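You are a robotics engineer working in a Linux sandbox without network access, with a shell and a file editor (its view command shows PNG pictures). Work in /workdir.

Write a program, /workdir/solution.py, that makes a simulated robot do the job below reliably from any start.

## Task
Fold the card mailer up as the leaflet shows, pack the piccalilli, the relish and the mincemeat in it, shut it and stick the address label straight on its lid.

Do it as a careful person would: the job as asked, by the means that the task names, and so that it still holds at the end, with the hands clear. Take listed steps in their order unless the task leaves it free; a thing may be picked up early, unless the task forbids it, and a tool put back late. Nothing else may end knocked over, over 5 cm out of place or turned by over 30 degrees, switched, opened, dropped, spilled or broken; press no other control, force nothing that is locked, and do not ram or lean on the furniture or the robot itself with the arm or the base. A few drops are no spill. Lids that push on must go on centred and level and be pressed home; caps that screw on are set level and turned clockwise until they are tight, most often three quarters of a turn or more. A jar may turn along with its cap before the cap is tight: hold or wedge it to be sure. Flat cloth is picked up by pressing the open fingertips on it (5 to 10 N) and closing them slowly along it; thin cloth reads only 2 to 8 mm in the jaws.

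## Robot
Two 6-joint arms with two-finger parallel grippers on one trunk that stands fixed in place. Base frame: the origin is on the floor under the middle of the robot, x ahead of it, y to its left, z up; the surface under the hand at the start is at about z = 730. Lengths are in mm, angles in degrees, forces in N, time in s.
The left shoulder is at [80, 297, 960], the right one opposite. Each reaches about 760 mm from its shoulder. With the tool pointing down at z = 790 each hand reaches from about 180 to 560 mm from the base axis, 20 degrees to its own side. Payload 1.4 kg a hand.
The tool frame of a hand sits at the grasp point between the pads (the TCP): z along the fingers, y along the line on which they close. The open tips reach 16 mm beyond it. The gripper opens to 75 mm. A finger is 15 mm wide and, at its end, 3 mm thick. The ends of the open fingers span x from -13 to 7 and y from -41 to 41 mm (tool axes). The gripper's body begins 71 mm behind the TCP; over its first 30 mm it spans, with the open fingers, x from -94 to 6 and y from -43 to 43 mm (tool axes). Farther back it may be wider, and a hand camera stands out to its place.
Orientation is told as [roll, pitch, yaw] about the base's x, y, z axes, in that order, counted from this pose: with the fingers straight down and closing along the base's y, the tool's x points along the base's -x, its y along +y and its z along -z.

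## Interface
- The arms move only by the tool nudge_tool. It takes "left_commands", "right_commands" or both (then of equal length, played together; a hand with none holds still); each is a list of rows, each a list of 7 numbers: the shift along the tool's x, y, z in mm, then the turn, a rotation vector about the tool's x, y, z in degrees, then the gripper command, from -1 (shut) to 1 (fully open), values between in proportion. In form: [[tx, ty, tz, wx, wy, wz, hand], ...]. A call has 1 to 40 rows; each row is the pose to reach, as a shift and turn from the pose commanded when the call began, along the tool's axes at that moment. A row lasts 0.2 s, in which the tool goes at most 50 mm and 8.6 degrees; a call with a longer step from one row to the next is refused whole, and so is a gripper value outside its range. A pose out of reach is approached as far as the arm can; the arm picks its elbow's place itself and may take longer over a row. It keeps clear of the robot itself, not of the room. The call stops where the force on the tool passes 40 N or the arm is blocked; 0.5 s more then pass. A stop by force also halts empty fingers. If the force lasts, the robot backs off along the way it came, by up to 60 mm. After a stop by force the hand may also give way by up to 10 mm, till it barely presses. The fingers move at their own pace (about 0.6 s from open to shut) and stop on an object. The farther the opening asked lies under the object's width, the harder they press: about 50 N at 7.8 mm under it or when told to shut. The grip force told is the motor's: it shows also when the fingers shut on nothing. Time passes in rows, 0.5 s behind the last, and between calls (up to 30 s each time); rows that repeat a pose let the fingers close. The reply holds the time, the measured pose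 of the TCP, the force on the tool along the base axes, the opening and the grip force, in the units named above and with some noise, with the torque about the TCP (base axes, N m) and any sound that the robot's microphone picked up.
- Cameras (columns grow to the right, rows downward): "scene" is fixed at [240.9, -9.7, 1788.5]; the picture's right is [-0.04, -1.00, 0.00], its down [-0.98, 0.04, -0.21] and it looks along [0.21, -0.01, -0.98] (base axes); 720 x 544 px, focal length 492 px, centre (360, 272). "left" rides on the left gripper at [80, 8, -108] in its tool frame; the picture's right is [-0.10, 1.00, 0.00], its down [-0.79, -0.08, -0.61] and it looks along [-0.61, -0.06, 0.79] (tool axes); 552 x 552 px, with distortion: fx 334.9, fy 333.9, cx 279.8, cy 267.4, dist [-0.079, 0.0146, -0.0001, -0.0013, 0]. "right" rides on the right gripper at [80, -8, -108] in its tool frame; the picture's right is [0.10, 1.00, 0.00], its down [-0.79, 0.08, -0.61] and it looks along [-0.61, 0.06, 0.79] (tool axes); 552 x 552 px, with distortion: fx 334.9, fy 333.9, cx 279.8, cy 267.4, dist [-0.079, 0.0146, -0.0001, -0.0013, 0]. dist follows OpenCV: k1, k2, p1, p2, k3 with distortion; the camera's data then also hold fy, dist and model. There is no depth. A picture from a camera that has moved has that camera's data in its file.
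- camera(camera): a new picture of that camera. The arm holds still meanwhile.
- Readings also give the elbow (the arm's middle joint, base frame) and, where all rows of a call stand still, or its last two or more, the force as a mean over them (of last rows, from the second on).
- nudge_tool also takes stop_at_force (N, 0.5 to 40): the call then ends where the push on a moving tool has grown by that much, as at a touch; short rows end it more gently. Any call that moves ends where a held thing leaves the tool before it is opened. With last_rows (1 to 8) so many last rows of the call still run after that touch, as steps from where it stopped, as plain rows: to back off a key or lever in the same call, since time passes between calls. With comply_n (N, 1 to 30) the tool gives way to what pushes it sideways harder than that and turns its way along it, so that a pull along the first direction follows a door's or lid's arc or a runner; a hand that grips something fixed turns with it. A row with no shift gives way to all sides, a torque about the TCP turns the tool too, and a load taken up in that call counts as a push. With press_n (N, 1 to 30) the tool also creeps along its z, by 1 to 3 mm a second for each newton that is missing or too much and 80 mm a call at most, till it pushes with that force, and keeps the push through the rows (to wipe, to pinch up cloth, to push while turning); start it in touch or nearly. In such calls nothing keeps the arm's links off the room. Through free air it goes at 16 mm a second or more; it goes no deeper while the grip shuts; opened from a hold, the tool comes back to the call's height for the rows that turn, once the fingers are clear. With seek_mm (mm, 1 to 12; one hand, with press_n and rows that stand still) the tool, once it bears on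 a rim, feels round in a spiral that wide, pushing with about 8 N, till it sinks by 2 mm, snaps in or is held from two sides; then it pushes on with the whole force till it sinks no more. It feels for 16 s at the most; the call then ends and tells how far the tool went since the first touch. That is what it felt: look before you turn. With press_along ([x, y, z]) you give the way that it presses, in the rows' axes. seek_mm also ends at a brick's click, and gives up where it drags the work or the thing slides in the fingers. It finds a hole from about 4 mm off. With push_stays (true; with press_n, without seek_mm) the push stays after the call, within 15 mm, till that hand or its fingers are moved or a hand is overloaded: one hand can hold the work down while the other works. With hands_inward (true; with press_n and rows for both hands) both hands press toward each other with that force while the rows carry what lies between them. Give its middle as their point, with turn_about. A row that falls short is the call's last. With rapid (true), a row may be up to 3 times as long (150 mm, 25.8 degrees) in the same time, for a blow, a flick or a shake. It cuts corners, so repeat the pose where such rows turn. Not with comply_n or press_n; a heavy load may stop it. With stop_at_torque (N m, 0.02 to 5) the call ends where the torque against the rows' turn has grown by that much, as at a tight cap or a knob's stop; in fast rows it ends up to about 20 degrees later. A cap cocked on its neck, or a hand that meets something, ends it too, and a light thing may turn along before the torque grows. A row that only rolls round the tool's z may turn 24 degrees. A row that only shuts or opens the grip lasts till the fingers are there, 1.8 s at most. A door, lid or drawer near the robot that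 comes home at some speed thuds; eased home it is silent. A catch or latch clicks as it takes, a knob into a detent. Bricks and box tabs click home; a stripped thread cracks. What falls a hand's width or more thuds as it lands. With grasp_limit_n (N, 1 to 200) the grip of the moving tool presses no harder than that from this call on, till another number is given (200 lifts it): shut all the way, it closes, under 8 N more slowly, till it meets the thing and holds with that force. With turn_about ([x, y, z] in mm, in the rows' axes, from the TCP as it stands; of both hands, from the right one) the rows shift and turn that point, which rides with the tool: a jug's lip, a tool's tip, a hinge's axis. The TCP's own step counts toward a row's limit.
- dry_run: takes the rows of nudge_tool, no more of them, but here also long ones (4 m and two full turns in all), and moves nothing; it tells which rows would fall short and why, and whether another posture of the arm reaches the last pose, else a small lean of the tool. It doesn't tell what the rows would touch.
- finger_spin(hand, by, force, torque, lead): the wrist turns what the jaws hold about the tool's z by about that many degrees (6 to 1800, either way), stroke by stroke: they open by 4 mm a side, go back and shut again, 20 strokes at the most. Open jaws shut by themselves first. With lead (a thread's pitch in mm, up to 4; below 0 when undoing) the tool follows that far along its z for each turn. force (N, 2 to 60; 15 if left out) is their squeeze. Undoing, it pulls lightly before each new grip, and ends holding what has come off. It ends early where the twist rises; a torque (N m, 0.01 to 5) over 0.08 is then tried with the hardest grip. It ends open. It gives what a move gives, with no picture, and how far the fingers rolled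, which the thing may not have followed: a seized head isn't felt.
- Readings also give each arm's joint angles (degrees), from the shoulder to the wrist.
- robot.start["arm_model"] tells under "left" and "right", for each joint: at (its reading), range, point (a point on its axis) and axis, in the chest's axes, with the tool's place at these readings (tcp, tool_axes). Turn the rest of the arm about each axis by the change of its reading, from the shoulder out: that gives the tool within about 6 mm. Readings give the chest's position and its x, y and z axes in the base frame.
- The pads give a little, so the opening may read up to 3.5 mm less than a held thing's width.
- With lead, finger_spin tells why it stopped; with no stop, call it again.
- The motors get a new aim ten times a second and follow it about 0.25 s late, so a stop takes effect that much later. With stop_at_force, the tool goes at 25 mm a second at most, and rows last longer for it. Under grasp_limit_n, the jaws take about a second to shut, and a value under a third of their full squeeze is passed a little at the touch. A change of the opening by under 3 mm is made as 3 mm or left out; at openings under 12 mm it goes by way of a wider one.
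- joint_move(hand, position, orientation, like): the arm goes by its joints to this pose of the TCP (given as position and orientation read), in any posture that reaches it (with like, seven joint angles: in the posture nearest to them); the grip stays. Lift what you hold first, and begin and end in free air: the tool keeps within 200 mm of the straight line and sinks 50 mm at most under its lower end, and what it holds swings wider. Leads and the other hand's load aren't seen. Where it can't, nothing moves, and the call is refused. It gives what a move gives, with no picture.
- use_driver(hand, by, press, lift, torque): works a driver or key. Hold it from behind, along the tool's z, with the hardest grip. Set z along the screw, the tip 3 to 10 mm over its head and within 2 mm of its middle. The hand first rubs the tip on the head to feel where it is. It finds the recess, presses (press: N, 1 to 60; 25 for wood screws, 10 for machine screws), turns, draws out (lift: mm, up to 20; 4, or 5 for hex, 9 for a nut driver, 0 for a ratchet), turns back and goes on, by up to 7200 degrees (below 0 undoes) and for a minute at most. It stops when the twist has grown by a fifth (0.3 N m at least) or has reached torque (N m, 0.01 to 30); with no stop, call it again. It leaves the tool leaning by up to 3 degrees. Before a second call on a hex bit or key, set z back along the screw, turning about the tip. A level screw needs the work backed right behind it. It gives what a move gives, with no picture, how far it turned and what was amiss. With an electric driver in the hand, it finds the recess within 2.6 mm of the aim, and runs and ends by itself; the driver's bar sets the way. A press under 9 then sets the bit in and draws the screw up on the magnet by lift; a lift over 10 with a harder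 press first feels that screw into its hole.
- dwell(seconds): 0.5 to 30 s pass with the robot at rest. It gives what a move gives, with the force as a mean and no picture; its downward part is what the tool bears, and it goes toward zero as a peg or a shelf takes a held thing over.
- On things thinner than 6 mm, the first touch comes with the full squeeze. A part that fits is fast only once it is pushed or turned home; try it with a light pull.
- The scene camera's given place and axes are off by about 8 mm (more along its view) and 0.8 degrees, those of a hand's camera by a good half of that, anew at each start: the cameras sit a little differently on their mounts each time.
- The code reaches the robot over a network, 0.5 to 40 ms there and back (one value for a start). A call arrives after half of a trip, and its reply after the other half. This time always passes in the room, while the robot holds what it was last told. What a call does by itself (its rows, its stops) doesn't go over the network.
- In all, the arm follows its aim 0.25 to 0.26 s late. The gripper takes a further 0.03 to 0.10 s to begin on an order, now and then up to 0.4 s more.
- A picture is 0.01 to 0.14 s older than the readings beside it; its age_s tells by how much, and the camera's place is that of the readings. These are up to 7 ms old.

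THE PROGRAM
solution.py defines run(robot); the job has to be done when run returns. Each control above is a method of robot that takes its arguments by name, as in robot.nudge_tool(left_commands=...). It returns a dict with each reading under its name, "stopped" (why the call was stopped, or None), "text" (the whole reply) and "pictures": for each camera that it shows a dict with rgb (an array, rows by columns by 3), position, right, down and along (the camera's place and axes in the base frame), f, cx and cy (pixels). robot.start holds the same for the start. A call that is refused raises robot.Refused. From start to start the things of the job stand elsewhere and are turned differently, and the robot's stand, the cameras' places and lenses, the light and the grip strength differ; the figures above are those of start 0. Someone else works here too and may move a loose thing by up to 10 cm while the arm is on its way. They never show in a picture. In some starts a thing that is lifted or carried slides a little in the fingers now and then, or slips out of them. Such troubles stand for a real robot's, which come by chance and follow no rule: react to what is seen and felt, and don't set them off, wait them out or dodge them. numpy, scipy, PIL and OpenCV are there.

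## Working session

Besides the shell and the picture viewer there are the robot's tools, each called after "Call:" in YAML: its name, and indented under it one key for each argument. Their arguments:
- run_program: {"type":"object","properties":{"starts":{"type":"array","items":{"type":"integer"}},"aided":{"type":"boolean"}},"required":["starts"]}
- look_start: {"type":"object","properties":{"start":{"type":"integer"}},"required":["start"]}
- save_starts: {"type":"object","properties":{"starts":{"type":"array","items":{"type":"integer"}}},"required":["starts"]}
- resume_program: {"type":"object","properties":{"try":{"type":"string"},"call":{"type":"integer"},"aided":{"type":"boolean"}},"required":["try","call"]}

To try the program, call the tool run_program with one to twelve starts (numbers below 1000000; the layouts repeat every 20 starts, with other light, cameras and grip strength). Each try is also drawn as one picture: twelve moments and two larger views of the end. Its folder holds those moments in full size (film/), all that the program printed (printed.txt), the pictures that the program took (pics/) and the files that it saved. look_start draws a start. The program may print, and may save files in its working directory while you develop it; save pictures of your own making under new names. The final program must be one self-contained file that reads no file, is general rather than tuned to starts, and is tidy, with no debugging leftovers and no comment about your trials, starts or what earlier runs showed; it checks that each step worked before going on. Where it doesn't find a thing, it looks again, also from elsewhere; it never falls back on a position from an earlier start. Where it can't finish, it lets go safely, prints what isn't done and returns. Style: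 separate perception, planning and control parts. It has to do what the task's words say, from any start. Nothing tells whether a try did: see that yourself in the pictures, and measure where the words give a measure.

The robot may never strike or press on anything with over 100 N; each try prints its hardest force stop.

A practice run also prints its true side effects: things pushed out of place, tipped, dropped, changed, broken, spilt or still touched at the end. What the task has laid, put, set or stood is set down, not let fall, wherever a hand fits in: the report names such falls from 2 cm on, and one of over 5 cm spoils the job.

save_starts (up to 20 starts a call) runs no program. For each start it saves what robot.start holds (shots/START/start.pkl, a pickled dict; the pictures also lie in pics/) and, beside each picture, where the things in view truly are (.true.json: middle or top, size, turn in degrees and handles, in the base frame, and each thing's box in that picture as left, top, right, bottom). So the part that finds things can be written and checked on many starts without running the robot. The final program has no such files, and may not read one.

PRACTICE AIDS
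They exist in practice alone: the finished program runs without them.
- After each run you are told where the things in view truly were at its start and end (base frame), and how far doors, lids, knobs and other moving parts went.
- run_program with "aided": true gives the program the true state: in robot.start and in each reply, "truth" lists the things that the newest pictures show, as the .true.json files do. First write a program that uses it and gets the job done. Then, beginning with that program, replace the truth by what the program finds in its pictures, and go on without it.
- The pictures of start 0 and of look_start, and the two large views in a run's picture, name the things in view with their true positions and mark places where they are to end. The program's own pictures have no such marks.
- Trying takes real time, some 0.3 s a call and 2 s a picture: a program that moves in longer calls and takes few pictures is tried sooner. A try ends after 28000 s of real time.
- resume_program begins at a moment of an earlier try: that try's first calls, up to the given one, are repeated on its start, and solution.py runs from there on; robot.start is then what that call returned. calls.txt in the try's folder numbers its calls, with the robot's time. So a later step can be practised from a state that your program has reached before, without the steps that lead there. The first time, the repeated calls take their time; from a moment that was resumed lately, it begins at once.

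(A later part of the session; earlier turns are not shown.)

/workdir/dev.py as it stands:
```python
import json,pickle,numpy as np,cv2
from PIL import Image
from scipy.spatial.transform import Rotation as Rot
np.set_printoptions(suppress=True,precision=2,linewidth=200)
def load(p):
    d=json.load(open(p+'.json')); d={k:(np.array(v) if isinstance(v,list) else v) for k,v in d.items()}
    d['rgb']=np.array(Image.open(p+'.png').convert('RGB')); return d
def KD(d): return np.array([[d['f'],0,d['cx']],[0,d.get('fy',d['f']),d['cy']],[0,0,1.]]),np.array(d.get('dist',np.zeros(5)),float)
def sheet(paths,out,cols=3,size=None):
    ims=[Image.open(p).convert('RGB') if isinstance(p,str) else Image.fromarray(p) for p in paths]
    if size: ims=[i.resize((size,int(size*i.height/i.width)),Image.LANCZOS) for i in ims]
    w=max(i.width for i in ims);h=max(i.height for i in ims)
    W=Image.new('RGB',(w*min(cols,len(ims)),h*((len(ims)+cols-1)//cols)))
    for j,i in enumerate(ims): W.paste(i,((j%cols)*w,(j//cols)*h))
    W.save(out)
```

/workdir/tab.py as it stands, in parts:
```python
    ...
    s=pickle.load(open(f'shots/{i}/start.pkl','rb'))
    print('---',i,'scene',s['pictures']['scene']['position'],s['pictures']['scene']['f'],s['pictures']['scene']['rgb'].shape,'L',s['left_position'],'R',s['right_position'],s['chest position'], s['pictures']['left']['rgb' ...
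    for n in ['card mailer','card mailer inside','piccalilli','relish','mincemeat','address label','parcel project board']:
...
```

View /workdir/v/a.png

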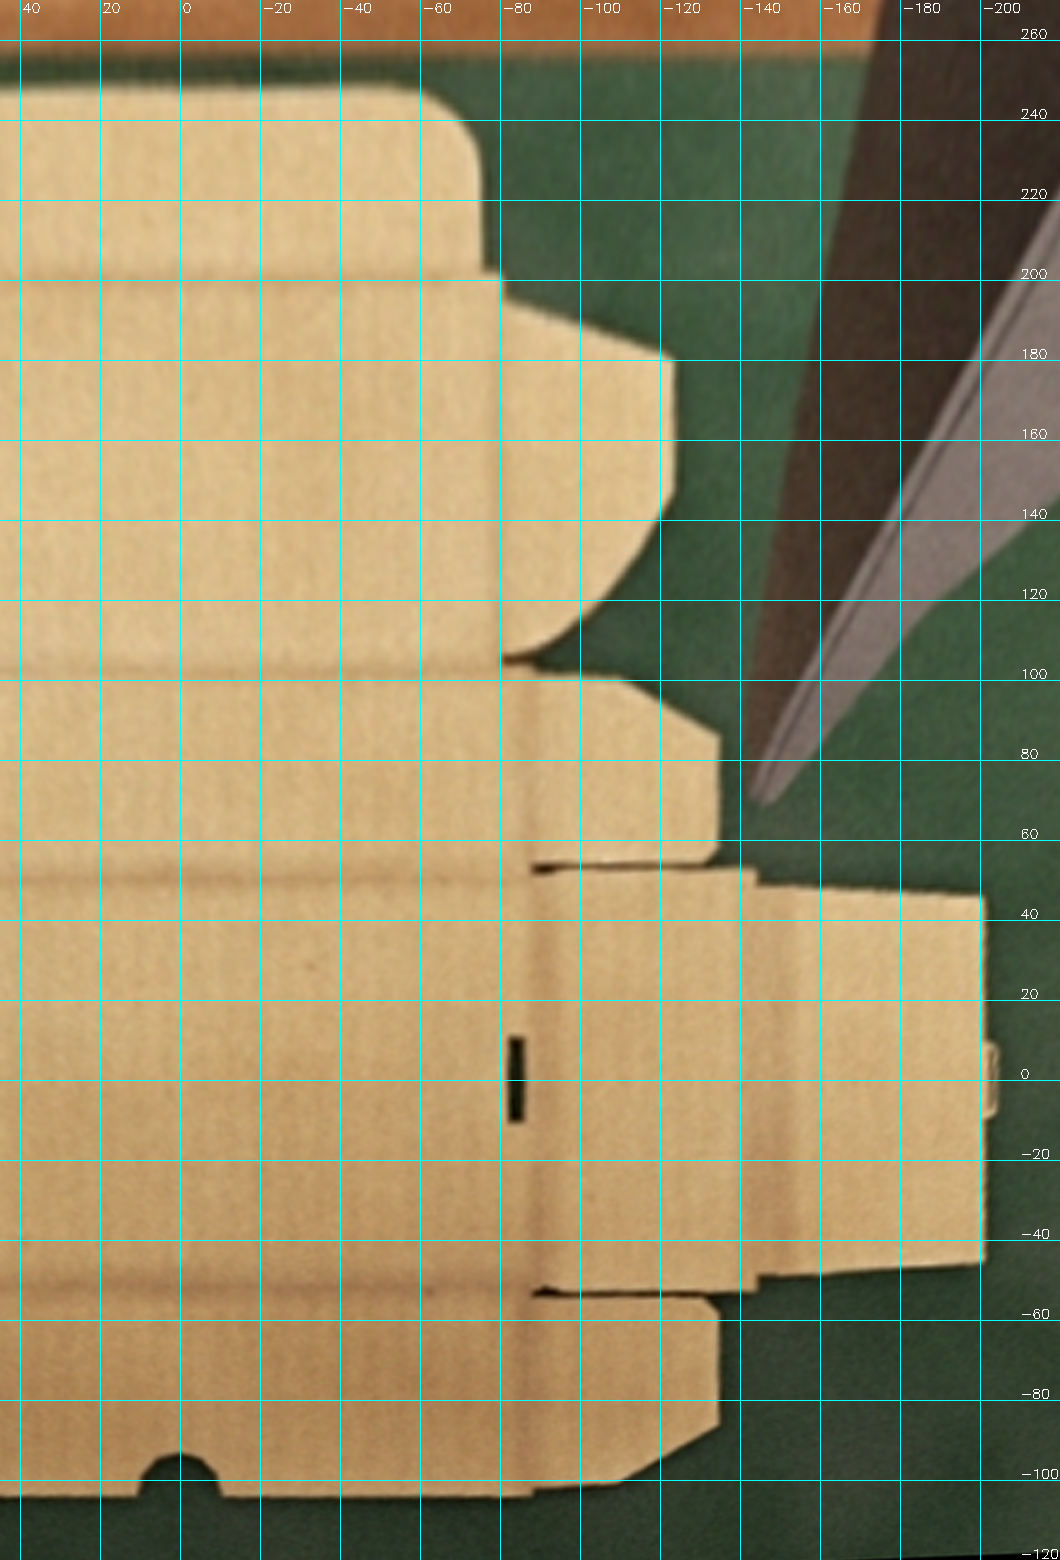

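```bash
cd /workdir; cat > src/a_geom.py <<'E'
import numpy as np
import cv2
from scipy.optimize import least_squares
from scipy.spatial.transform import Rotation

# ======================================================================
# Geometry
# ======================================================================

X, Y, Z = np.eye(3)
HANDS = ("left", "right")
TOOL_DOWN = np.diag([-1.0, 1.0, -1.0])


def vec(*values):
    return np.array(values, float)


def unit(v):
    v = np.asarray(v, float)
    return v / np.linalg.norm(v)


def turn(axis, degrees):
    return cv2.Rodrigues(unit(axis) * np.radians(degrees))[0]


def rotvec(matrix):
    return Rotation.from_matrix(matrix).as_rotvec(degrees=True)


def from_rotvec(degrees):
    return cv2.Rodrigues(np.radians(np.asarray(degrees, float)))[0]


def pose(rotation=None, position=(0, 0, 0)):
    out = np.eye(4)
    if rotation is not None:
        out[:3, :3] = rotation
    out[:3, 3] = position
    return out


def inverse(t):
    return pose(t[:3, :3].T, -t[:3, :3].T @ t[:3, 3])


def apply(t, points):
    return np.asarray(points, float) @ t[:3, :3].T + t[:3, 3]


def twist(values):
    """The pose with this shift (mm) and rotation vector (degrees)."""
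    return pose(from_rotvec(values[3:6]), values[:3])


def untwist(t):
    return np.r_[t[:3, 3], rotvec(t[:3, :3])]


def about(point, axis, degrees):
    r = turn(axis, degrees)
    return pose(r, point - r @ point)


def blend(a, b, share):
    step = rotvec(a[:3, :3].T @ b[:3, :3])
    return pose(a[:3, :3] @ from_rotvec(step * share), a[:3, 3] + (b[:3, 3] - a[:3, 3]) * share)


def flat_pose(x, y, yaw, z=0.0):
    return pose(turn(Z, yaw), (x, y, z))


def heading(degrees):
    return vec(np.cos(np.radians(degrees)), np.sin(np.radians(degrees)), 0)


def tool_axes(spin=0.0, lean=0.0, toward=0.0):
    """Fingers down, spun about the vertical, then leant so that they point toward a heading."""
    return turn(np.cross(heading(toward), Z), lean) @ turn(Z, spin) @ TOOL_DOWN


class Kinematics:
    """Forward and inverse kinematics of one arm, from the robot's arm model."""

    JOINTS = (0, 1, 3, 4, 5, 6)

    def __init__(self, model, chest):
        pick = list(self.JOINTS)
        self.at = np.array(model["at"])[pick]
        self.range = np.array(model["range"])[pick]
        self.points = apply(chest, np.array(model["point"])[pick])
        self.axes = np.array([unit(a) for a in np.array(model["axis"])[pick] @ chest[:3, :3].T])
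        axes = Rotation.from_matrix(np.array(model["tool_axes"]).T).as_matrix()
        self.tool = chest @ pose(axes, model["tcp"])
        self.base = self.points[0]

    def chain(self, q):
        """The tool's pose, and a point on each joint's axis and its direction."""
        t, points, axes = np.eye(4), [], []
        for point, axis, angle in zip(self.points, self.axes, q - self.at):
            points.append(t[:3, :3] @ point + t[:3, 3])
            axes.append(t[:3, :3] @ axis)
            t = t @ about(point, axis, angle)
        return t @ self.tool, np.array(points), np.array(axes)

    def forward(self, q):
        return self.chain(q)[0]

    def solve(self, target, q):
        """Joint angles for a pose, found from q on, and how far they miss it (mm)."""
        q = np.array(q, float)
        miss = np.inf
        for _ in range(40):
            t, points, axes = self.chain(q)
            error = np.r_[target[:3, 3] - t[:3, 3], 200 * np.radians(rotvec(target[:3, :3] @ t[:3, :3].T))]
            miss = np.linalg.norm(error)
            if miss < 0.02:
                break
            jac = np.vstack([np.cross(axes, t[:3, 3] - points).T, 200 * axes.T])
            step = np.degrees(np.linalg.solve(jac.T @ jac + 25 * np.eye(6), jac.T @ error))
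            q += step * min(1.0, 25 / np.abs(step).max())
            q[2] = max(q[2], self.range[2, 0])
        return q, miss

    def slack(self, q):
        """Degrees to the nearest joint limit; a nearly straight elbow counts as one."""
        return min((q - self.range[:, 0]).min(), (self.range[:, 1] - q).min(), q[2] - 18)
E
cat > src/b_see.py <<'E'


# ======================================================================
# Perception
# ======================================================================

class View:
    """A picture with its lens and the place of its camera."""

    def __init__(self, data):
        self.rgb = np.asarray(data["rgb"])
        self.f = vec(data["f"], data.get("fy", data["f"]))
        self.centre = vec(data["cx"], data["cy"]) - 0.5
        self.dist = np.array(data.get("dist", np.zeros(5)), float)
        axes = np.array([data["right"], data["down"], data["along"]], float).T
        self.given = pose(Rotation.from_matrix(axes).as_matrix(), data["position"])
        self.pose = self.given
        self.image = cv2.GaussianBlur(self.rgb.astype(np.float32), (0, 0), 0.7)

    def project(self, points, camera=None):
        """Pixels of points in the room; those out of sight come far outside the picture."""
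        p = apply(inverse(self.pose if camera is None else camera), points)
        depth = np.maximum(p[..., 2], 1e-3)
        x, y = p[..., 0] / depth, p[..., 1] / depth
        r2 = np.minimum(x * x + y * y, 4.0)
        k1, k2, p1, p2, k3 = self.dist
        gain = 1 + r2 * (k1 + r2 * (k2 + r2 * k3))
        u = x * gain + 2 * p1 * x * y + p2 * (r2 + 2 * x * x)
        v = y * gain + p1 * (r2 + 2 * y * y) + 2 * p2 * x * y
        pixels = np.stack([u, v], -1) * self.f + self.centre
        return np.where((p[..., 2:] > 15) & (r2[..., None] < 4), pixels, -1e4)

    def rays(self, pixels):
        lens = np.array([[self.f[0], 0, self.centre[0]], [0, self.f[1], self.centre[1]], [0, 0, 1]])
        flat = cv2.undistortPoints(np.asarray(pixels, float).reshape(-1, 1, 2), lens, self.dist)[:, 0]
        return np.c_[flat, np.ones(len(flat))] @ self.pose[:3, :3].T

    def on_level(self, pixels, z):
        rays = self.rays(pixels)
        return self.pose[:3, 3] + rays * ((z - self.pose[2, 3]) / rays[:, 2:])

    def inside(self, pixels, margin=2):
        h, w = self.rgb.shape[:2]
        return np.all((pixels >= margin) & (pixels <= vec(w - 1, h - 1) - margin), -1)

    def sample(self, pixels, image=None):
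        p = np.asarray(pixels, np.float32)
        grid = p.reshape(-1, 1, 2) if p.ndim == 2 else p
        out = cv2.remap(self.image if image is None else image, grid[..., 0].copy(), grid[..., 1].copy(),
                        cv2.INTER_LINEAR)
        return out[:, 0] if p.ndim == 2 else out


def is_green(rgb):
    r, g, b = np.moveaxis(rgb + 4.0, -1, 0)
    return (g > 1.12 * r) & (g > 1.0 * b) & (g > 22)


def is_card(rgb):
    r, g, b = np.moveaxis(rgb + 4.0, -1, 0)
    return (r > 1.0 * g) & (r < 1.5 * g) & (g > 1.08 * b) & (g < 2.0 * b) & (r > 100)


def mirrored(half):
    half = np.array(half, float)
    return np.vstack([half, half[::-1] * (1, -1)])


BLANK = mirrored([(-93.7, 0.1), (-95, 5), (-98.8, 8.9), (-104, 10.3), (-104, 88), (-102.3, 88.1), (-100.7, 109.5),
                  (-86, 134.6), (-58, 134.6), (-53.5, 130.5), (-52.8, 143.8), (-49, 143.9), (-45.7, 201),
                  (-9.5, 201), (-9, 204), (9, 204), (9.5, 201), (45.7, 201), (49, 143.9), (52.8, 143.8),
                  (53.5, 130.5), (58, 134.6), (86, 134.6), (100.7, 109.5), (102.3, 88.1), (107.5, 88),
                  (111, 94), (116, 100.3), (127, 110.3), (137, 117.5), (147, 123.5), (180, 123.5), (195, 80.5),
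                  (202, 80.5), (202, 76), (228, 75.3), (236, 73.6), (242.5, 69), (247, 61), (248.5, 52)])


def along_outline(outline, spacing, shortest=0.0):
    """Points along a closed outline, and its direction at each."""
    points, tangents = [], []
    for a, b in zip(outline, np.roll(outline, -1, 0)):
        length = np.linalg.norm(b - a)
        if length > max(shortest, 1e-6):
            count = max(1, int(length / spacing))
            share = (np.arange(count) + 0.5) / count
            points.append(a + share[:, None] * (b - a))
            tangents.append(np.tile((b - a) / length, (count, 1)))
    return np.vstack(points), np.vstack(tangents)


def lift(points, z=0.0):
    return np.c_[points, np.full(len(points), z)]


def find_blank(view, z, centre, reach, yaws, cell=3.0):
    """The flat blank's pose on the level z, by matching its shape; and the share of it that agrees."""
    half = int((reach + 290) / cell)
    steps = np.arange(-half, half + 1) * cell
    gx, gy = np.meshgrid(centre[0] + steps, centre[1] + steps, indexing="ij")
    colours = view.sample(view.project(np.stack([gx, gy, np.full_like(gx, z)], -1)))
    card, green = is_card(colours).astype(np.float32), is_green(colours).astype(np.float32)
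    size = int(290 / cell)
    best = (-np.inf, None)
    for yaw in yaws:
        shape = np.zeros((2 * size + 1, 2 * size + 1), np.uint8)
        corners = (BLANK @ turn(Z, yaw)[:2, :2].T / cell + size)[:, ::-1]
        cv2.fillPoly(shape, [np.round(corners * 16).astype(np.int32)], 1, shift=4)
        disc = cv2.getStructuringElement(cv2.MORPH_ELLIPSE, (11, 11))
        rim = (cv2.dilate(shape, disc) - shape).astype(np.float32)
        hem = (shape - cv2.erode(shape, disc)).astype(np.float32)
        score = (cv2.matchTemplate(green, rim - shape, cv2.TM_CCORR)
                 + cv2.matchTemplate(card, hem - rim, cv2.TM_CCORR)) / (rim.sum() + hem.sum())
        i, j = np.unravel_index(score.argmax(), score.shape)
        if score[i, j] > best[0]:
            best = (score[i, j], flat_pose(gx[i + size, j + size], gy[i + size, j + size], yaw, z))
    return best[1], best[0]


def card_edges(view, points, tangents, outward, camera, reach):
    """Where card meets the green board near these model points: (indices, pixels, normals)."""
    pixels = view.project(points, camera)
    along = view.project(points + 0.5 * tangents, camera) - pixels
    normals = along[:, ::-1] * (1, -1) / np.maximum(np.linalg.norm(along, axis=1), 1e-9)[:, None]
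    normals *= np.sign(np.sum(normals * (view.project(points + 0.5 * outward, camera) - pixels), 1))[:, None]
    steps = np.arange(-reach - 6, reach + 6.1, 0.5)
    lines = pixels[:, None] + steps[None, :, None] * normals[:, None]
    colours = view.sample(lines)
    red = colours[..., 0]
    drop = red[:, 10:-14] - red[:, 14:-10]
    good = is_card(colours[:, 6:-18]) & is_green(colours[:, 24:]) & view.inside(lines[:, 12:-12], 6)
    merit = np.where(good, drop * (1 - 0.3 * np.abs(steps[12:-12]) / reach), 0)
    merit[:, [0, -1]] = 0
    at = merit.argmax(1)
    rows = np.flatnonzero((merit.max(1) > 12) & (at > 0))
    at = at[rows]
    a, b, c = drop[rows, at - 1], drop[rows, at], drop[rows, at + 1]
    peak = (b >= a) & (b >= c)
    offset = steps[12:-12][at] + 0.25 * (a - c) / np.minimum(a - 2 * b + c, -1e-6)
    rows = rows[peak]
    return rows, pixels[rows] + offset[peak, None] * normals[rows], normals[rows]


def fit_camera_to_blank(view, blank, camera):
    """The camera's pose that lays the blank's outline on the picture, with the edges used."""
    flat, direction = along_outline(BLANK, 4.0, 6.0)
    points = apply(blank, lift(flat))
    tangents = lift(direction) @ blank[:3, :3].T
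    outward = np.cross(Z, tangents)
    for reach in (22, 12, 6, 3):
        rows, pixels, normals = card_edges(view, points, tangents, outward, camera, reach)
        if len(rows) < 40:
            return None

        def misfit(x):
            off = np.sum((view.project(points[rows], camera @ twist(x)) - pixels) * normals, 1)
            return np.r_[off, x[:3] / 60, x[3:] / 12]

        fit = least_squares(misfit, np.zeros(6), loss="soft_l1", f_scale=reach / 8)
        camera = camera @ twist(fit.x)
    return camera, points[rows], pixels, normals, fit.fun[:-6]
E
cat > lib.py <<'E'
import glob
for _f in sorted(glob.glob('/workdir/src/*.py')): exec(compile(open(_f).read(),_f,'exec'))
np.set_printoptions(suppress=True,precision=1,linewidth=200)
E
cat > t.py <<'E'
from dev import *
from lib import *
import time
for i in range(20):
    s=pickle.load(open(f'shots/{i}/start.pkl','rb'))
    T={}
    for c in ['scene','left','right']:
        for t in json.load(open(f'shots/{i}/pics/000_{c}.true.json'))['things']: T[t['name']]=t
    c=np.array(T['card mailer']['centre']);a=np.array(T['address label']['centre'])-c
    yaw=np.degrees(np.arctan2(a[1],a[0])-np.arctan2(-335.3,115.5)); true=flat_pose(c[0],c[1],yaw,742)
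    out=f'{i} '
    for cam in ['scene','left','right']:
        v=View(s['pictures'][cam]); t=time.time()
        b,sc=find_blank(v,742,(360,-60),200,np.arange(-8,8.1,2))
        out+=f'| {cam} {sc:.2f} {untwist(inverse(true)@b)[[0,1,5]]}'
        if sc>0.3:
            r=fit_camera_to_blank(v,true,true@inverse(b)@v.given)
            if r: out+=f' {r[0][:3,3]-v.given[:3,3]} {rotvec(r[0][:3,:3]@v.given[:3,:3].T)} n{len(r[1])} {np.std(r[4]):.2f}'
    print(out)
print(time.time()-t)
E
python3 t.py
```

```text
0 | scene 0.58 [-6.8 24.1 -0.5] [ 23.9  -8.4 -14.2] [-0.7  0.9  0.1] n163 0.20| left 0.45 [ 5.1 12.   1.5] [-0.3  2.2  3.6] [-0.9 -0.2 -2. ] n145 0.16| right 0.60 [-7.1 -8.9  3.5] [-3.8  8.9  0.9] [ 1.4 -0.5 -3.1] n211 0.22
1 | scene 0.81 [16.   1.9 -0.4] [  2.6  12.1 -10.9] [0.  1.2 0.1] n241 0.16| left 0.35 [ 7.  -7.  -0.4] [-2.6 -4.4 -2.2] [1.4 0.6 0.2] n79 0.19| right 0.58 [-14.    2.1  -2.4] [-4.8 -0.3 -4.3] [-0.6 -2.4  1.8] n179 0.34
2 | scene 0.79 [ 10.  -12.    0.2] [ 1.2 -0.6  6.4] [0.2 0.5 0.5] n235 0.18| left 0.47 [4.  0.  0.2] [-2.7 -1.3 -0.5] [-0.3  0.4  0.8] n132 0.20| right 0.74 [ 1.  -6.   2.2] [ 1.8 -1.3  2.6] [ 1.4  1.  -2. ] n208 0.25
3 | scene 0.62 [22.8 17.3 -1.3] [  2.7   3.9 -13.3] [-0.3  0.3  0.5] n193 0.14| left 0.21 [-25.3  25.7   0.7]| right 0.76 [ -0.8 -13.    0.7] [ -4.9   3.2 -10.2] [ 1.3 -1.1  0.2] n209 0.21
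4 | scene 0.86 [-8.  -6.  -0.1] [ 14.9   0.7 -13. ] [ 0.5 -0.1  0.5] n246 0.17| left 0.54 [-8.   9.  -2.1] [ 0.8 -3.2 -5.8] [-1.4  0.   2.2] n144 0.27| right 0.71 [-2.   0.  -2.1] [ 3.4  1.6 -8.5] [ 0.  -0.5  1.4] n195 0.27
5 | scene 0.68 [-1.2 16.  -1.4] [10.3  7.8 -8.7] [-0.8 -0.   0.3] n192 0.20| left 0.29 [-6.9 -8.1 -1.4]| right 0.44 [ 2.1 -8.   0.6] [-6.7 -6.5  9.4] [ 1.2  0.3 -0.1] n184 0.29
6 | scene 0.85 [7.  1.1 0.4] [ -5.5  -9.1 -17.3] [-0.2 -0.1 -0.1] n243 0.16| left 0.23 [-23.1  15.8   0.4]| right 0.30 [  4.1 -11.    0.4]
7 | scene 0.54 [-23.9  18.1  -0.2] [ 4.1 -6.8 -6.7] [-0.4 -0.8  0.3] n177 0.13| left 0.57 [-3.  -6.  -0.2] [  4.3   1.3 -10. ] [ 0.3 -0.3 -0.1] n159 0.21| right 0.59 [ 9.1 18.  -2.2] [ 9.4 -8.3  3. ] [-1.9  2.3  1.4] n196 0.25
8 | scene 0.88 [ -4.9 -11.    0.3] [ 5.5 12.8 -9.6] [ 0.5  0.4 -0.4] n250 0.21| left 0.38 [10.  -8.  -1.7] [-0.2 -0.3  4.7] [1.  2.5 0.6] n117 0.22| right 0.43 [ -1.9 -26.   -5.7] [-11.3  -1.5   0.8] [ 2.3 -3.2  5.9] n173 0.36
9 | scene 0.66 [-24.   -7.9  -0.3] [ 13.1 -10.1 -14.7] [ 0.1 -0.3  0.7] n211 0.19| left 0.60 [ 6.   1.  -0.3] [9.4 4.9 4.9] [-1.4  2.8  0.8] n172 0.19| right 0.65 [ 6.  -8.  -4.3] [ 1.4 -5.7  1.4] [0.4 0.9 4.4] n187 0.25
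10 | scene 0.73 [-4.  -1.1 -0.8] [  8.7  11.  -10.9] [0.  0.1 0. ] n197 0.18| left 0.07 [-59.6  72.7  -6.8]| right 0.74 [ -0.7 -13.   -4.8] [ 5.1 -9.4 -7.8] [ 1.2 -0.7  5.4] n197 0.19
11 | scene 0.84 [-5.9 -7.1  0.6] [ 9.2  2.  -4.5] [0.4 0.1 0.1] n230 0.16| left 0.06 [-57.7  67.4  -1.4]| right 0.58 [-14.7 -31.1  -1.4] [ -4.9   7.6 -12.9] [ 2.3 -4.   2.3] n196 0.19
12 | scene 0.74 [ 5.  16.  -0.1] [-7.5 -2.1 -3.4] [-0.7  0.3  0.3] n208 0.15| left 0.60 [-16.    1.   -0.1] [ 8.5 -5.  -6.9] [-0.2 -0.9  0.8] n159 0.18| right 0.62 [ -1.  -17.    1.9] [ 0.5 -4.5 -1. ] [2.6 0.2 0.4] n190 0.30
13 | scene 0.81 [-10.6 -33.1  -1.2] [ 1.1 22.5 -9.1] [ 0.5 -0.7  0.2] n240 0.25| left 0.48 [ 28.2 -11.6   0.8] [12.1  9.1  9.4] [ 1.   5.1 -1.6] n178 0.24| right 0.61 [-2.1  6.  -3.2] [-4.1 -3.6  0.3] [-1.2 -1.1  3. ] n214 0.23
14 | scene 0.71 [-3.2 -8.9 -1. ] [ -5.2 -11.2   3.4] [ 0.6 -0.4  0.4] n240 0.15| left 0.39 [-20.6  24.3  -1. ] [ -7.2 -11.2  -7. ] [-2.4 -3.5  2.2] n160 0.19| right 0.60 [ 5.9 -3.1  3. ] [ 9.5  1.5 -2.5] [ 0.9  2.4 -2.1] n204 0.28
15 | scene 0.90 [-5.   0.9  0.6] [-2.9 -0.9 -7.3] [ 0.2 -0.4 -0.4] n248 0.18| left 0.41 [ 7.1 -7.9  0.6] [ 7.2 -3.   3. ] [ 1.9  1.5 -0.8] n146 0.19| right 0.20 [-41.1  12.6  -1.4]
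16 | scene 0.72 [-3.  -4.   0.3] [ -8.  -15.  -20.7] [-0.2 -0.6  0.2] n240 0.18| left 0.40 [-18.1  22.9  -1.7] [-3.  -5.1 -5. ] [-1.7 -2.   0.5] n134 0.25| right 0.53 [ 2.9 29.  -1.7] [10.7 -5.8 -6.2] [-4.2  1.9  2.1] n204 0.28
17 | scene 0.75 [ 6.9 -3.1  1. ] [ 17.6  19.1 -10.5] [-0.7  0.8 -0.6] n215 0.16| left 0.29 [ -2.5 -30.   -1. ]| right 0.63 [13.4 20.8 -3. ] [ 3.1 -4.1  6.9] [-2.8  1.8  1.4] n147 0.17
18 | scene 0.81 [14.9 10.1  0.6] [ 1.7 -2.1  2.3] [ 0.   1.3 -0.2] n239 0.18| left 0.09 [ 51.2 -16.5   0.6]| right 0.58 [-11.6 -35.1  -1.4] [-4.6 -2.2 -6.2] [ 3.9 -2.5  3.2] n225 0.24
19 | scene 0.76 [ 5.   2.  -1.4] [ 7.5  2.  -8.4] [0.1 0.1 0.6] n253 0.17| left 0.27 [ -6.7 -28.1  -5.4]| right 0.60 [  2.1 -13.    4.6] [-1.8  7.7  1.4] [ 1.4  0.2 -3.5] n166 0.28
0.11556577682495117
```

```bash
cd /workdir; cat > src/c_ctl.py <<'E'


# ======================================================================
# Control
# ======================================================================

class Trouble(Exception):
    """A step that could not be done."""


class Arm:
    """One arm: what it was told, and what it reads."""

    def __init__(self, hand, start):
        self.hand = hand
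        self.side = 1 if hand == "left" else -1
        chest = pose(np.array(start["chest axes"]).T, start["chest position"])
        self.kin = Kinematics(start["arm_model"][hand], chest)
        self.note(start)
        self.told = self.read
        self.grip = 1.0

    def note(self, reply):
        h = self.hand
        axes = Rotation.from_euler("xyz", reply[h + "_orientation"], degrees=True).as_matrix() @ TOOL_DOWN
        self.read = pose(axes, reply[h + "_position"])
        self.q = np.array(reply[h + "_joint angles"])[list(Kinematics.JOINTS)]
        self.width = reply[h + "_width"]
        self.force = np.array(reply[h + "_ft_force"])


def path_through(start, poses, step, swing):
    out = []
    for goal in poses:
        gap = untwist(inverse(start) @ goal)
        count = int(max(np.linalg.norm(gap[:3]) / step, np.linalg.norm(gap[3:]) / swing)) + 1
        out += [blend(start, goal, (i + 1) / count) for i in range(count)]
        start = goal
    return out


class Rig:
    """Both arms and the cameras."""

    def __init__(self, robot):
        self.robot = robot
        self.arms = {hand: Arm(hand, robot.start) for hand in HANDS}
        self.left, self.right = self.arms["left"], self.arms["right"]
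        self.reply = robot.start

    def note(self, reply):
        self.reply = reply
        for arm in self.arms.values():
            arm.note(reply)
        return reply

    def look(self, camera):
        self.shot = self.robot.camera(camera=camera)
        return View(self.shot["pictures"][camera])

    def play(self, paths, grips=None, **options):
        """Runs lists of commanded poses, one for each arm named, row by row together."""
        count = max(len(p) for p in paths.values())
        for first in range(0, count, 40):
            commands = {}
            for arm, path in paths.items():
                arm.grip = (grips or {}).get(arm, arm.grip)
                part = [path[min(i, len(path) - 1)] for i in range(first, min(first + 40, count))]
                commands[arm.hand + "_commands"] = [[*map(float, untwist(inverse(arm.told) @ t)), float(arm.grip)]
                                                    for t in part]
                arm.told = part[-1]
            self.note(self.robot.nudge_tool(**commands, **options))
            if self.reply["stopped"]:
                for arm in paths:
                    arm.told = arm.read
                break
        return self.reply

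    def move(self, arm, *poses, step=30.0, swing=7.0, grip=None, **options):
        grips = None if grip is None else {arm: grip}
        return self.play({arm: path_through(arm.told, poses, step, swing)}, grips, **options)
E
cat > x.py <<'E'
# helpers for experiments only
import sys; sys.path.insert(0,'/workdir')
from lib import *
import pickle, json
def truth(r):
    return {t['name'].replace('card mailer ','').replace('card mailer','M'):t for t in r.get('truth',[])}
def true_blank(robot):
    T=truth(robot.start); c=np.array(T['M']['centre']);a=np.array(T['address label']['centre'])-c
    return flat_pose(c[0],c[1],np.degrees(np.arctan2(a[1],a[0])-np.arctan2(-335.3,115.5)),742)
KEYS=['time','_position','_orientation','_ft_force','_moment','_width','_grip_force','_joint','_elbow','chest','joints allow']
def extra(r): return ' | '.join(l for l in r['text'].split('\n') if not any(k in l.split(':')[0] for k in KEYS))
E
cat > solution.py <<'E'
import sys; sys.path.insert(0,'/workdir')
from x import *
def run(robot):
    rig=Rig(robot); B=true_blank(robot); rng=np.random.default_rng(1); data=[]
    for arm in (rig.left,rig.right):
        other=rig.right if arm is rig.left else rig.left
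        rig.move(other,pose(TOOL_DOWN,(270,other.side*480,960)),grip=-1)
        n=0
        while n<22:
            d=B[:3,3]-arm.kin.base; az=np.degrees(np.arctan2(d[1],d[0]))
            R=tool_axes(az+rng.uniform(-100,100),rng.uniform(0,50),az+rng.uniform(-90,90))
            cam=apply(pose(R),(80,0,-108)); al=R@vec(-.61,0,.79); al2=unit(al-0.3*R@vec(-.79,0,-.61))
            aim=B[:3,3]+vec(40,0,0)+np.r_[rng.uniform(-40,40,2),0]
            p=aim-al2*rng.uniform(200,340)-cam
            if p[2]<790 or p[0]<230 or (p+cam)[2]<860 or al2[2]>-0.6: continue
            T=pose(R,p); q=arm.q; ok=True
            for t in path_through(arm.told,[T],30,7):
                q,miss=arm.kin.solve(t,q)
                if miss>1 or arm.kin.slack(q)<4: ok=False;break
            if not ok: continue
            r=rig.move(arm,T,grip=-1); v=rig.look(arm.hand); n+=1
            print(arm.hand,untwist(inverse(T)@arm.read),untwist(inverse(arm.kin.forward(arm.q))@arm.read),arm.force,extra(r))
            data.append(dict(hand=arm.hand,q=arm.q,read=arm.read,told=T,pic=rig.shot['pictures'][arm.hand],force=arm.force))
    pickle.dump(dict(data=data,B=B,start=robot.start),open('cal.pkl','wb'))
E
```

```text
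(no output)
```

Call:
run_program:
  starts: [2,18]
  aided: true

```text
start 2: the program ran to its end; ended at 155 s after 90 calls; force stops 0; side effects: none; picture: runs/004_start2/film.png
truly, at the start (base frame, mm): card mailer middle [347.0, -30.0, 740.0], turned -90.0 degrees; piccalilli middle [340.0, 287.0, 758.0], turned 177.0 degrees; card mailer inside top [351.0, -30.0, 742.0], turned -90.0 degrees; relish middle [282.0, 208.0, 758.0], turned -91.0 degrees; mincemeat middle [600.0, 274.0, 758.0], turned -96.0 degrees; address label middle [461.0, -365.0, 814.0], turned -90.0 degrees; card mailer left inner wall middle [348.0, 147.0, 740.0], turned to -0.0 degrees (shut 90.0, open 0.0); card mailer right outer wall middle [346.0, -147.0, 740.0], turned to 0.0 degrees (shut 90.0, open 0.0); card mailer right front ear middle [270.0, -139.0, 740.0], turned to -0.0 degrees (shut 90.0, open 0.0); card mailer front wall middle [269.0, -29.0, 740.0], turned to 0.0 degrees (shut 90.0, open 0.0); card mailer right wall top middle [346.0, -177.0, 740.0], turned to -0.0 degrees (shut 90.0, open 0.0); card mailer left wall top middle [348.0, 118.0, 740.0], turned to -0.0 degrees (shut 90.0, open 0.0); card mailer right inner wall middle [346.0, -206.0, 740.0], turned to -0.0 degrees (shut 90.0, open 0.0); card mailer right back ear middle [423.0, -140.0, 740.0], turned to 0.0 degrees (shut 90.0, open 0.0); card mailer left outer wall middle [347.0, 88.0, 740.0], turned to 0.0 degrees (shut 90.0, open 0.0); card mailer back wall middle [425.0, -30.0, 740.0], turned to -0.0 degrees (shut 90.0, open 0.0)
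truly, at the end (base frame, mm): card mailer middle [347.0, -30.0, 740.0], turned -90.0 degrees; piccalilli middle [340.0, 287.0, 758.0], turned 177.0 degrees; card mailer inside top [351.0, -30.0, 742.0], turned -90.0 degrees; relish middle [282.0, 208.0, 758.0], turned -91.0 degrees; mincemeat middle [600.0, 274.0, 758.0], turned -96.0 degrees; address label middle [461.0, -365.0, 814.0], turned -90.0 degrees; parcel project board middle [414.0, -30.0, 734.0], turned -90.0 degrees; card mailer back wall middle [425.0, -30.0, 740.0], turned to -0.0 degrees (shut 90.0, open 0.0); card mailer left outer wall middle [347.0, 88.0, 740.0], turned to 0.0 degrees (shut 90.0, open 0.0); card mailer front wall middle [269.0, -29.0, 740.0], turned to 0.0 degrees (shut 90.0, open 0.0); card mailer left back ear middle [424.0, 80.0, 740.0], turned to 0.0 degrees (shut 90.0, open 0.0); card mailer left wall top middle [348.0, 118.0, 740.0], turned to -0.0 degrees (shut 90.0, open 0.0); card mailer left front ear middle [271.0, 81.0, 740.0], turned to -0.0 degrees (shut 90.0, open 0.0); card mailer lid middle [501.0, -30.0, 740.0], turned to -0.0 degrees (shut 90.0, open 0.0); card mailer right outer wall middle [346.0, -147.0, 740.0], turned to 0.0 degrees (shut 90.0, open 0.0); card mailer left inner wall middle [348.0, 147.0, 740.0], turned to -0.0 degrees (shut 90.0, open 0.0)
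truly, parts that move: card mailer left inner wall turns from 90 (shut) to 0 (open) degrees: -0 at the start, -0 to -0 on the way, -0 at the end; card mailer right outer wall turns from 90 (shut) to 0 (open) degrees: 0 at the start, 0 to 0 on the way, 0 at the end; card mailer right front ear turns from 90 (shut) to 0 (open) degrees: -0 at the start, -0 to -0 on the way, -0 at the end; card mailer front wall turns from 90 (shut) to 0 (open) degrees: 0 at the start, 0 to 0 on the way, 0 at the end; card mailer right wall top turns from 90 (shut) to 0 (open) degrees: -0 at the start, -0 to -0 on the way, -0 at the end; card mailer left wall top turns from 90 (shut) to 0 (open) degrees: -0 at the start, -0 to -0 on the way, -0 at the end; card mailer right inner wall turns from 90 (shut) to 0 (open) degrees: -0 at the start, -0 to -0 on the way, -0 at the end; card mailer right back ear turns from 90 (shut) to 0 (open) degrees: 0 at the start, 0 to 0 on the way, 0 at the end
 0.3  0.  -0.  -0.1] [-3.9  3.  -2.7] 
left [ 3.2 -1.3 -4.8  0.7  0.2 -1.1] [-0.1 -0.6 -0.3  0.  -0.1  0.1] [-6.2  5.3 -1. ] 
left [ 5.3 -3.2  7.8  1.3  1.  -3.1] [-0.   0.5 -0.2 -0.1  0.  -0. ] [ 5.4 -5.8  0.8] 
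left [ 1.3  0.6 -6.  -1.2 -0.2  2.9] [-0.5 -0.2  0.1  0.  -0.1  0.1] [ 4.4 -2.2  1.7] 
left [ 1.3  5.2  5.3 -1.2  1.5  2.1] [ 0.5 -0.3  0.5 -0.   0.  -0. ] [ 6.7 -4.2  0.6] 
left [-0.3 -1.4  8.8  1.1  0.2 -2.7] [-0.6  0.2  0.2  0.  -0.   0.1] [ 9.  -4.7  1.4] 
left [-2.7 -4.2 -1.   3.1 -2.4  2.2] [-0.4  0.6  0.3 -0.  -0.  -0.1] [-0.1  0.3  1.5] 
right [-3.1  2.  -3.4 -2.3 -0.8  0.4] [ 0.  -0.5  0.1 -0.   0.   0. ] [-5.2 -9.9 -1.2] 
right [ 2.5  6.1  3.4 -0.7  2.3  1.9] [ 0.4  0.2  0.1  0.  -0.  -0. ] [ 3.3  5.7 -0.7] 
right [-0.2  0.4 -3.1  1.3  1.7  1.2] [ 0.4 -0.2  0.1  0.   0.  -0. ] [-7.6 -3.5 -1.7] 
right [-3.3  0.3 -1.5 -2.2 -0.5 -1.4] [-0.1 -0.6  0.  -0.   0.   0.1] [-4.1 -9.1 -0.4] 
right [-1.3 -7.9  6.8  2.9 -1.  -1.5] [-0.4 -0.5  0.2  0.   0.   0. ] [5.1 4.1 0. ] 
right [ 4.7  8.2  2.5 -1.6  1.7  2.9] [-0.2 -0.4 -0.   0.  -0.1  0. ] [ 3.5  4.4 -2.2] 
right [ 4.5 -6.3  2.8  1.4  1.5 -1.9] [-0.2 -0.4  0.   0.1  0.   0.1] [ 4.9  1.6 -3.1] 
right [-2.1 14.  -4.3 -5.5  0.1 -1.5] [-0.2  0.1  0.2 -0.1  0.   0.1] [-3.1 -2.5 -1.3] 
right [  1.7  -0.2 -10.   -0.1   2.4   1.3] [-0.4 -0.2  0.1 -0.   0.1  0.1] [0.4 0.2 1.7] 
right [-5.5  2.9 13.8 -0.4 -1.9 -1.8] [ 0.1 -0.3  0.1  0.  -0.  -0.1] [ 1.4 -0.7 -1. ] 
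right [-0.5 -4.8 -3.8  1.3  1.2  1.1] [ 0.3  0.7  0.1 -0.   0.1  0. ] [-2.9 -0.7  2.9] 
right [-1.9  1.1 -2.6 -1.6 -1.5 -2.3] [ 0.1 -0.3 -0.  -0.   0.1  0. ] [-6.3 -4.7 -1.1] 
right [-4.1  1.  -3.4  0.3 -2.7  2.2] [-0.1 -0.8 -0.1  0.1  0.   0.1] [-8.  -5.6  0.9] 
right [11.4  4.3  4.8 -1.5  3.6 -0.1] [-0.3 -0.2  0.3 -0.1 -0.   0.1] [ 2.7  5.8 -2.3] 
right [  6.6 -14.    4.5   3.2   0.4  -1.8] [ 0.1  0.1 -0.3 -0.1  0.  -0. ] [-0.5 -0.5 -1.8] 
right [-0.2  1.1 -4.7  0.7 -1.6  2.9] [ 0.7  0.   0.2 -0.  -0.   0.1] [-7.9 -9.1 -2.3] 
right [ 9.6 -5.9  5.8  1.6  1.9 -3.2] [ 0.2 -0.2  0.1  0.   0.1  0. ] [ 5.4  4.1 -1.6] 
right [-2.7  7.   7.7 -2.2 -0.2  0.9] [ 0.6 -0.3  0.2 -0.1 -0.   0.1] [ 1.5  5.3 -1.9] 
right [ 3.6 -6.   3.   2.3  1.3 -2. ] [-0.3 -0.1 -0.3 -0.1  0.   0. ] [ 3.9  2.9 -0.3] 
right [-5.7  0.7  0.6  1.3 -0.7  1.8] [ 0.4  0.1 -0.4  0.1 -0.  -0. ] [-6.5 -1.7 -0.5] 
right [-2.7 -2.  -1.9 -0.5 -2.3 -2.1] [ 0.   0.  -0.  -0.1 -0.1 -0.1] [-5.9 -5.2 -1.2] 
right [-1.2 -2.1 -7.3 -0.2 -1.  -2.9] [ 0.1 -0.5 -0.1  0.  -0.   0. ] [0.9 1.2 2.7]

start 18: the program ran to its end; ended at 157 s after 90 calls; force stops 0; side effects: none; picture: runs/004_start18/film.png
truly, at the start (base frame, mm): card mailer middle [342.0, -103.0, 740.0], turned -91.0 degrees; piccalilli middle [247.0, 82.0, 758.0], turned -139.0 degrees; card mailer inside top [346.0, -103.0, 742.0], turned -91.0 degrees; relish middle [355.0, 170.0, 758.0], turned 42.0 degrees; mincemeat middle [577.0, 227.0, 758.0], turned 164.0 degrees; address label middle [454.0, -439.0, 814.0], turned -91.0 degrees; card mailer right front ear middle [264.0, -212.0, 740.0], turned to -0.0 degrees (shut 90.0, open 0.0); card mailer front wall middle [264.0, -102.0, 740.0], turned to 0.0 degrees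 (shut 90.0, open 0.0); card mailer right outer wall middle [341.0, -220.0, 740.0], turned to 0.0 degrees (shut 90.0, open 0.0); card mailer right wall top middle [340.0, -250.0, 740.0], turned to -0.0 degrees (shut 90.0, open 0.0); card mailer right inner wall middle [340.0, -279.0, 740.0], turned to -0.0 degrees (shut 90.0, open 0.0); card mailer right back ear middle [417.0, -213.0, 740.0], turned to 0.0 degrees (shut 90.0, open 0.0); card mailer back wall middle [420.0, -104.0, 740.0], turned to -0.0 degrees (shut 90.0, open 0.0); parcel project board middle [409.0, -104.0, 734.0], turned -91.0 degrees; card mailer left front ear middle [266.0, 8.0, 740.0], turned to -0.0 degrees (shut 90.0, open 0.0); card mailer left outer wall middle [343.0, 15.0, 740.0], turned to 0.0 degrees (shut 90.0, open 0.0)
truly, at the end (base frame, mm): card mailer middle [342.0, -103.0, 740.0], turned -91.0 degrees; piccalilli middle [247.0, 82.0, 758.0], turned -139.0 degrees; card mailer inside top [346.0, -103.0, 742.0], turned -91.0 degrees; relish middle [355.0, 170.0, 758.0], turned 42.0 degrees; mincemeat middle [577.0, 227.0, 758.0], turned 164.0 degrees; address label middle [454.0, -439.0, 814.0], turned -91.0 degrees; card mailer back wall middle [420.0, -104.0, 740.0], turned to -0.0 degrees (shut 90.0, open 0.0); parcel project board middle [409.0, -104.0, 734.0], turned -91.0 degrees; card mailer right back ear middle [417.0, -213.0, 740.0], turned to 0.0 degrees (shut 90.0, open 0.0); card mailer front wall middle [264.0, -102.0, 740.0], turned to 0.0 degrees (shut 90.0, open 0.0); card mailer right outer wall middle [341.0, -220.0, 740.0], turned to 0.0 degrees (shut 90.0, open 0.0); card mailer lid middle [496.0, -105.0, 740.0], turned to -0.0 degrees (shut 90.0, open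 0.0); card mailer left back ear middle [420.0, 6.0, 740.0], turned to 0.0 degrees (shut 90.0, open 0.0); card mailer left outer wall middle [343.0, 15.0, 740.0], turned to 0.0 degrees (shut 90.0, open 0.0); card mailer right wall top middle [340.0, -250.0, 740.0], turned to -0.0 degrees (shut 90.0, open 0.0); card mailer right front ear middle [264.0, -212.0, 740.0], turned to -0.0 degrees (shut 90.0, open 0.0)
truly, parts that move: card mailer right front ear turns from 90 (shut) to 0 (open) degrees: -0 at the start, -0 to -0 on the way, -0 at the end; card mailer front wall turns from 90 (shut) to 0 (open) degrees: 0 at the start, 0 to 0 on the way, 0 at the end; card mailer right outer wall turns from 90 (shut) to 0 (open) degrees: 0 at the start, 0 to 0 on the way, 0 at the end; card mailer right wall top turns from 90 (shut) to 0 (open) degrees: -0 at the start, -0 to -0 on the way, -0 at the end; card mailer right inner wall turns from 90 (shut) to 0 (open) degrees: -0 at the start, -0 to -0 on the way, -0 at the end; card mailer right back ear turns from 90 (shut) to 0 (open) degrees: 0 at the start, 0 to 0 on the way, 0 at the end; card mailer back wall turns from 90 (shut) to 0 (open) degrees: -0 at the start, -0 to -0 on the way, -0 at the end; card mailer left front ear turns from 90 (shut) to 0 (open) degrees: -0 at the start, -0 to -0 on the way, -0 at the end
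2  0.1 -0.  -0. ] [  4.8 -10.5   1.3] 
left [ 3.2 -3.5  8.1  1.3  1.2 -2.8] [-0.1  0.3 -0.4 -0.1 -0.1 -0. ] [ 5.7 -7.9  1.3] 
left [ 3.7 11.3  5.3 -1.7  1.9  2.7] [-0.2 -0.3  0.   0.1 -0.1 -0. ] [ 5.6 -3.7 -2. ] 
left [ -0.2 -10.3   4.    2.    0.8  -2.3] [ 0.3 -0.1  0.1  0.   0.1  0. ] [ 1.3 -5.1 -2.9] 
left [-6.7 22.  -9.4 -5.8  0.7  3.6] [-0.1 -0.2  0.4  0.1 -0.   0. ] [-5.9  5.1 -0.2] 
left [ 2.5 -1.   5.9  1.   1.1  2.3] [ 0.1 -0.4 -0.1  0.  -0.  -0.1] [ 5.3 -3.4 -3.1] 
left [-14.6   8.1  -9.4  -2.8  -3.4  -0.9] [ 0.3  0.4  0.1  0.   0.1 -0. ] [-9.8  7.9  0.2] 
right [ 13.1 -11.8  -3.3   0.9   2.5  -1.8] [-0.4  0.   0.2  0.1 -0.   0. ] [-5.6 -2.4  0.3] 
right [-1.4  3.5 -2.2  0.4 -1.4  2.7] [-0.2 -0.4  0.1  0.1  0.   0. ] [-6.7 -5.8 -1.1] 
right [ 6.9 -4.2  3.   1.2  1.6 -3.3] [ 0.2 -0.1  0.1  0.1  0.   0. ] [ 5.7  2.6 -1.4] 
right [-1.   2.2 -0.9 -1.1 -0.8  2.6] [ 0.  -0.7  0.1  0.1 -0.   0.1] [1.2 1.8 1.8] 
right [-2.7 -4.6 -3.9  0.9 -2.2 -1.6] [ 0.1  0.   0.1  0.  -0.  -0.1] [-4.7 -7.1 -0.3] 
right [ 2.9 -7.1  1.1  2.9  1.2 -1.4] [ 0.  -0.1  0.2  0.  -0.  -0. ] [4.2 1.2 0.9] 
right [-5.1  2.   2.   0.6 -0.9  1.3] [-0.2 -0.6  0.2  0.   0.  -0. ] [-6.5 -0.3 -1. ] 
right [ 1.2  0.6 -1.  -0.5 -1.  -1.2] [ 0.2 -0.1  0.  -0.1 -0.  -0. ] [-5.4 -4.6 -1. ] 
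right [-0.6  1.5 -7.5 -0.7 -0.8 -2.2] [-0.1  0.3 -0.1  0.   0.   0.1] [0.1 0.8 2.8] 
right [-1.7  1.   5.9  1.   0.5  1.6] [-0.8  0.1 -0.  -0.  -0.1  0.1] [ 4.4  3.3 -1.3] 
right [-7.1 -2.6  4.3  2.  -0.8  0.3] [-0.4  0.2  0.2  0.1 -0.1 -0.1] [ 6.3  0.1 -0.6] 
right [ 0.6  7.4 -2.5 -0.9 -0.8  2.6] [ 0.2 -0.3  0.3  0.  -0.  -0. ] [-4.4 -3.1 -0.7] 
right [ 1.8 -2.1  2.2  0.6  1.4 -2.7] [-0.5  0.5 -0.2 -0.1 -0.1  0.1] [6.8 2.3 0.2] 
right [ 2.9 -4.7 -7.7  1.3  2.5 -0.9] [-0.4  0.4 -0.  -0.1 -0.1  0. ] [ 1.3 -0.8  1.7] 
right [-1.2  1.7 -2.   0.9 -1.4  2.8] [-0.3  0.2  0.2 -0.  -0.  -0. ] [-6.7 -4.6 -2.2] 
right [ 1.3 -2.3  1.4  0.6  1.5 -2.7] [ 0.1 -0.2  0.3  0.  -0.  -0.1] [5.5 0.6 0.7] 
right [-7.7  2.2  9.5  0.1 -2.4  2.3] [-0.5  0.4 -0.1 -0.1 -0.1 -0. ] [-0.7  0.  -2.2] 
right [ 2.6 -3.6 -7.9  0.1  2.  -0.7] [ 0.   0.1  0.1 -0.1  0.1 -0.1] [ 1.2 -0.3  1.4] 
right [ 4.3  2.5  3.3 -0.6  1.8  2.4] [-0.  -0.   0.1 -0.  -0.   0. ] [ 4.9  2.6 -1. ] 
right [-0.1  6.1  8.4 -1.1 -0.1  1.5] [-0.2 -0.2  0.2 -0.   0.  -0. ] [-0.5 -2.2 -2.4] 
right [ 4.6 -2.5 -4.   1.5  1.5 -0.8] [ 0.  -0.1  0.4 -0.  -0.  -0. ] [-2.3 -1.4  0.4] 
right [ 1.3 -4.4 -2.   1.3 -0.7 -3. ] [-0.3  0.2 -0.1 -0.1 -0.1  0. ] [-6.1 -2.  -0.9]
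```

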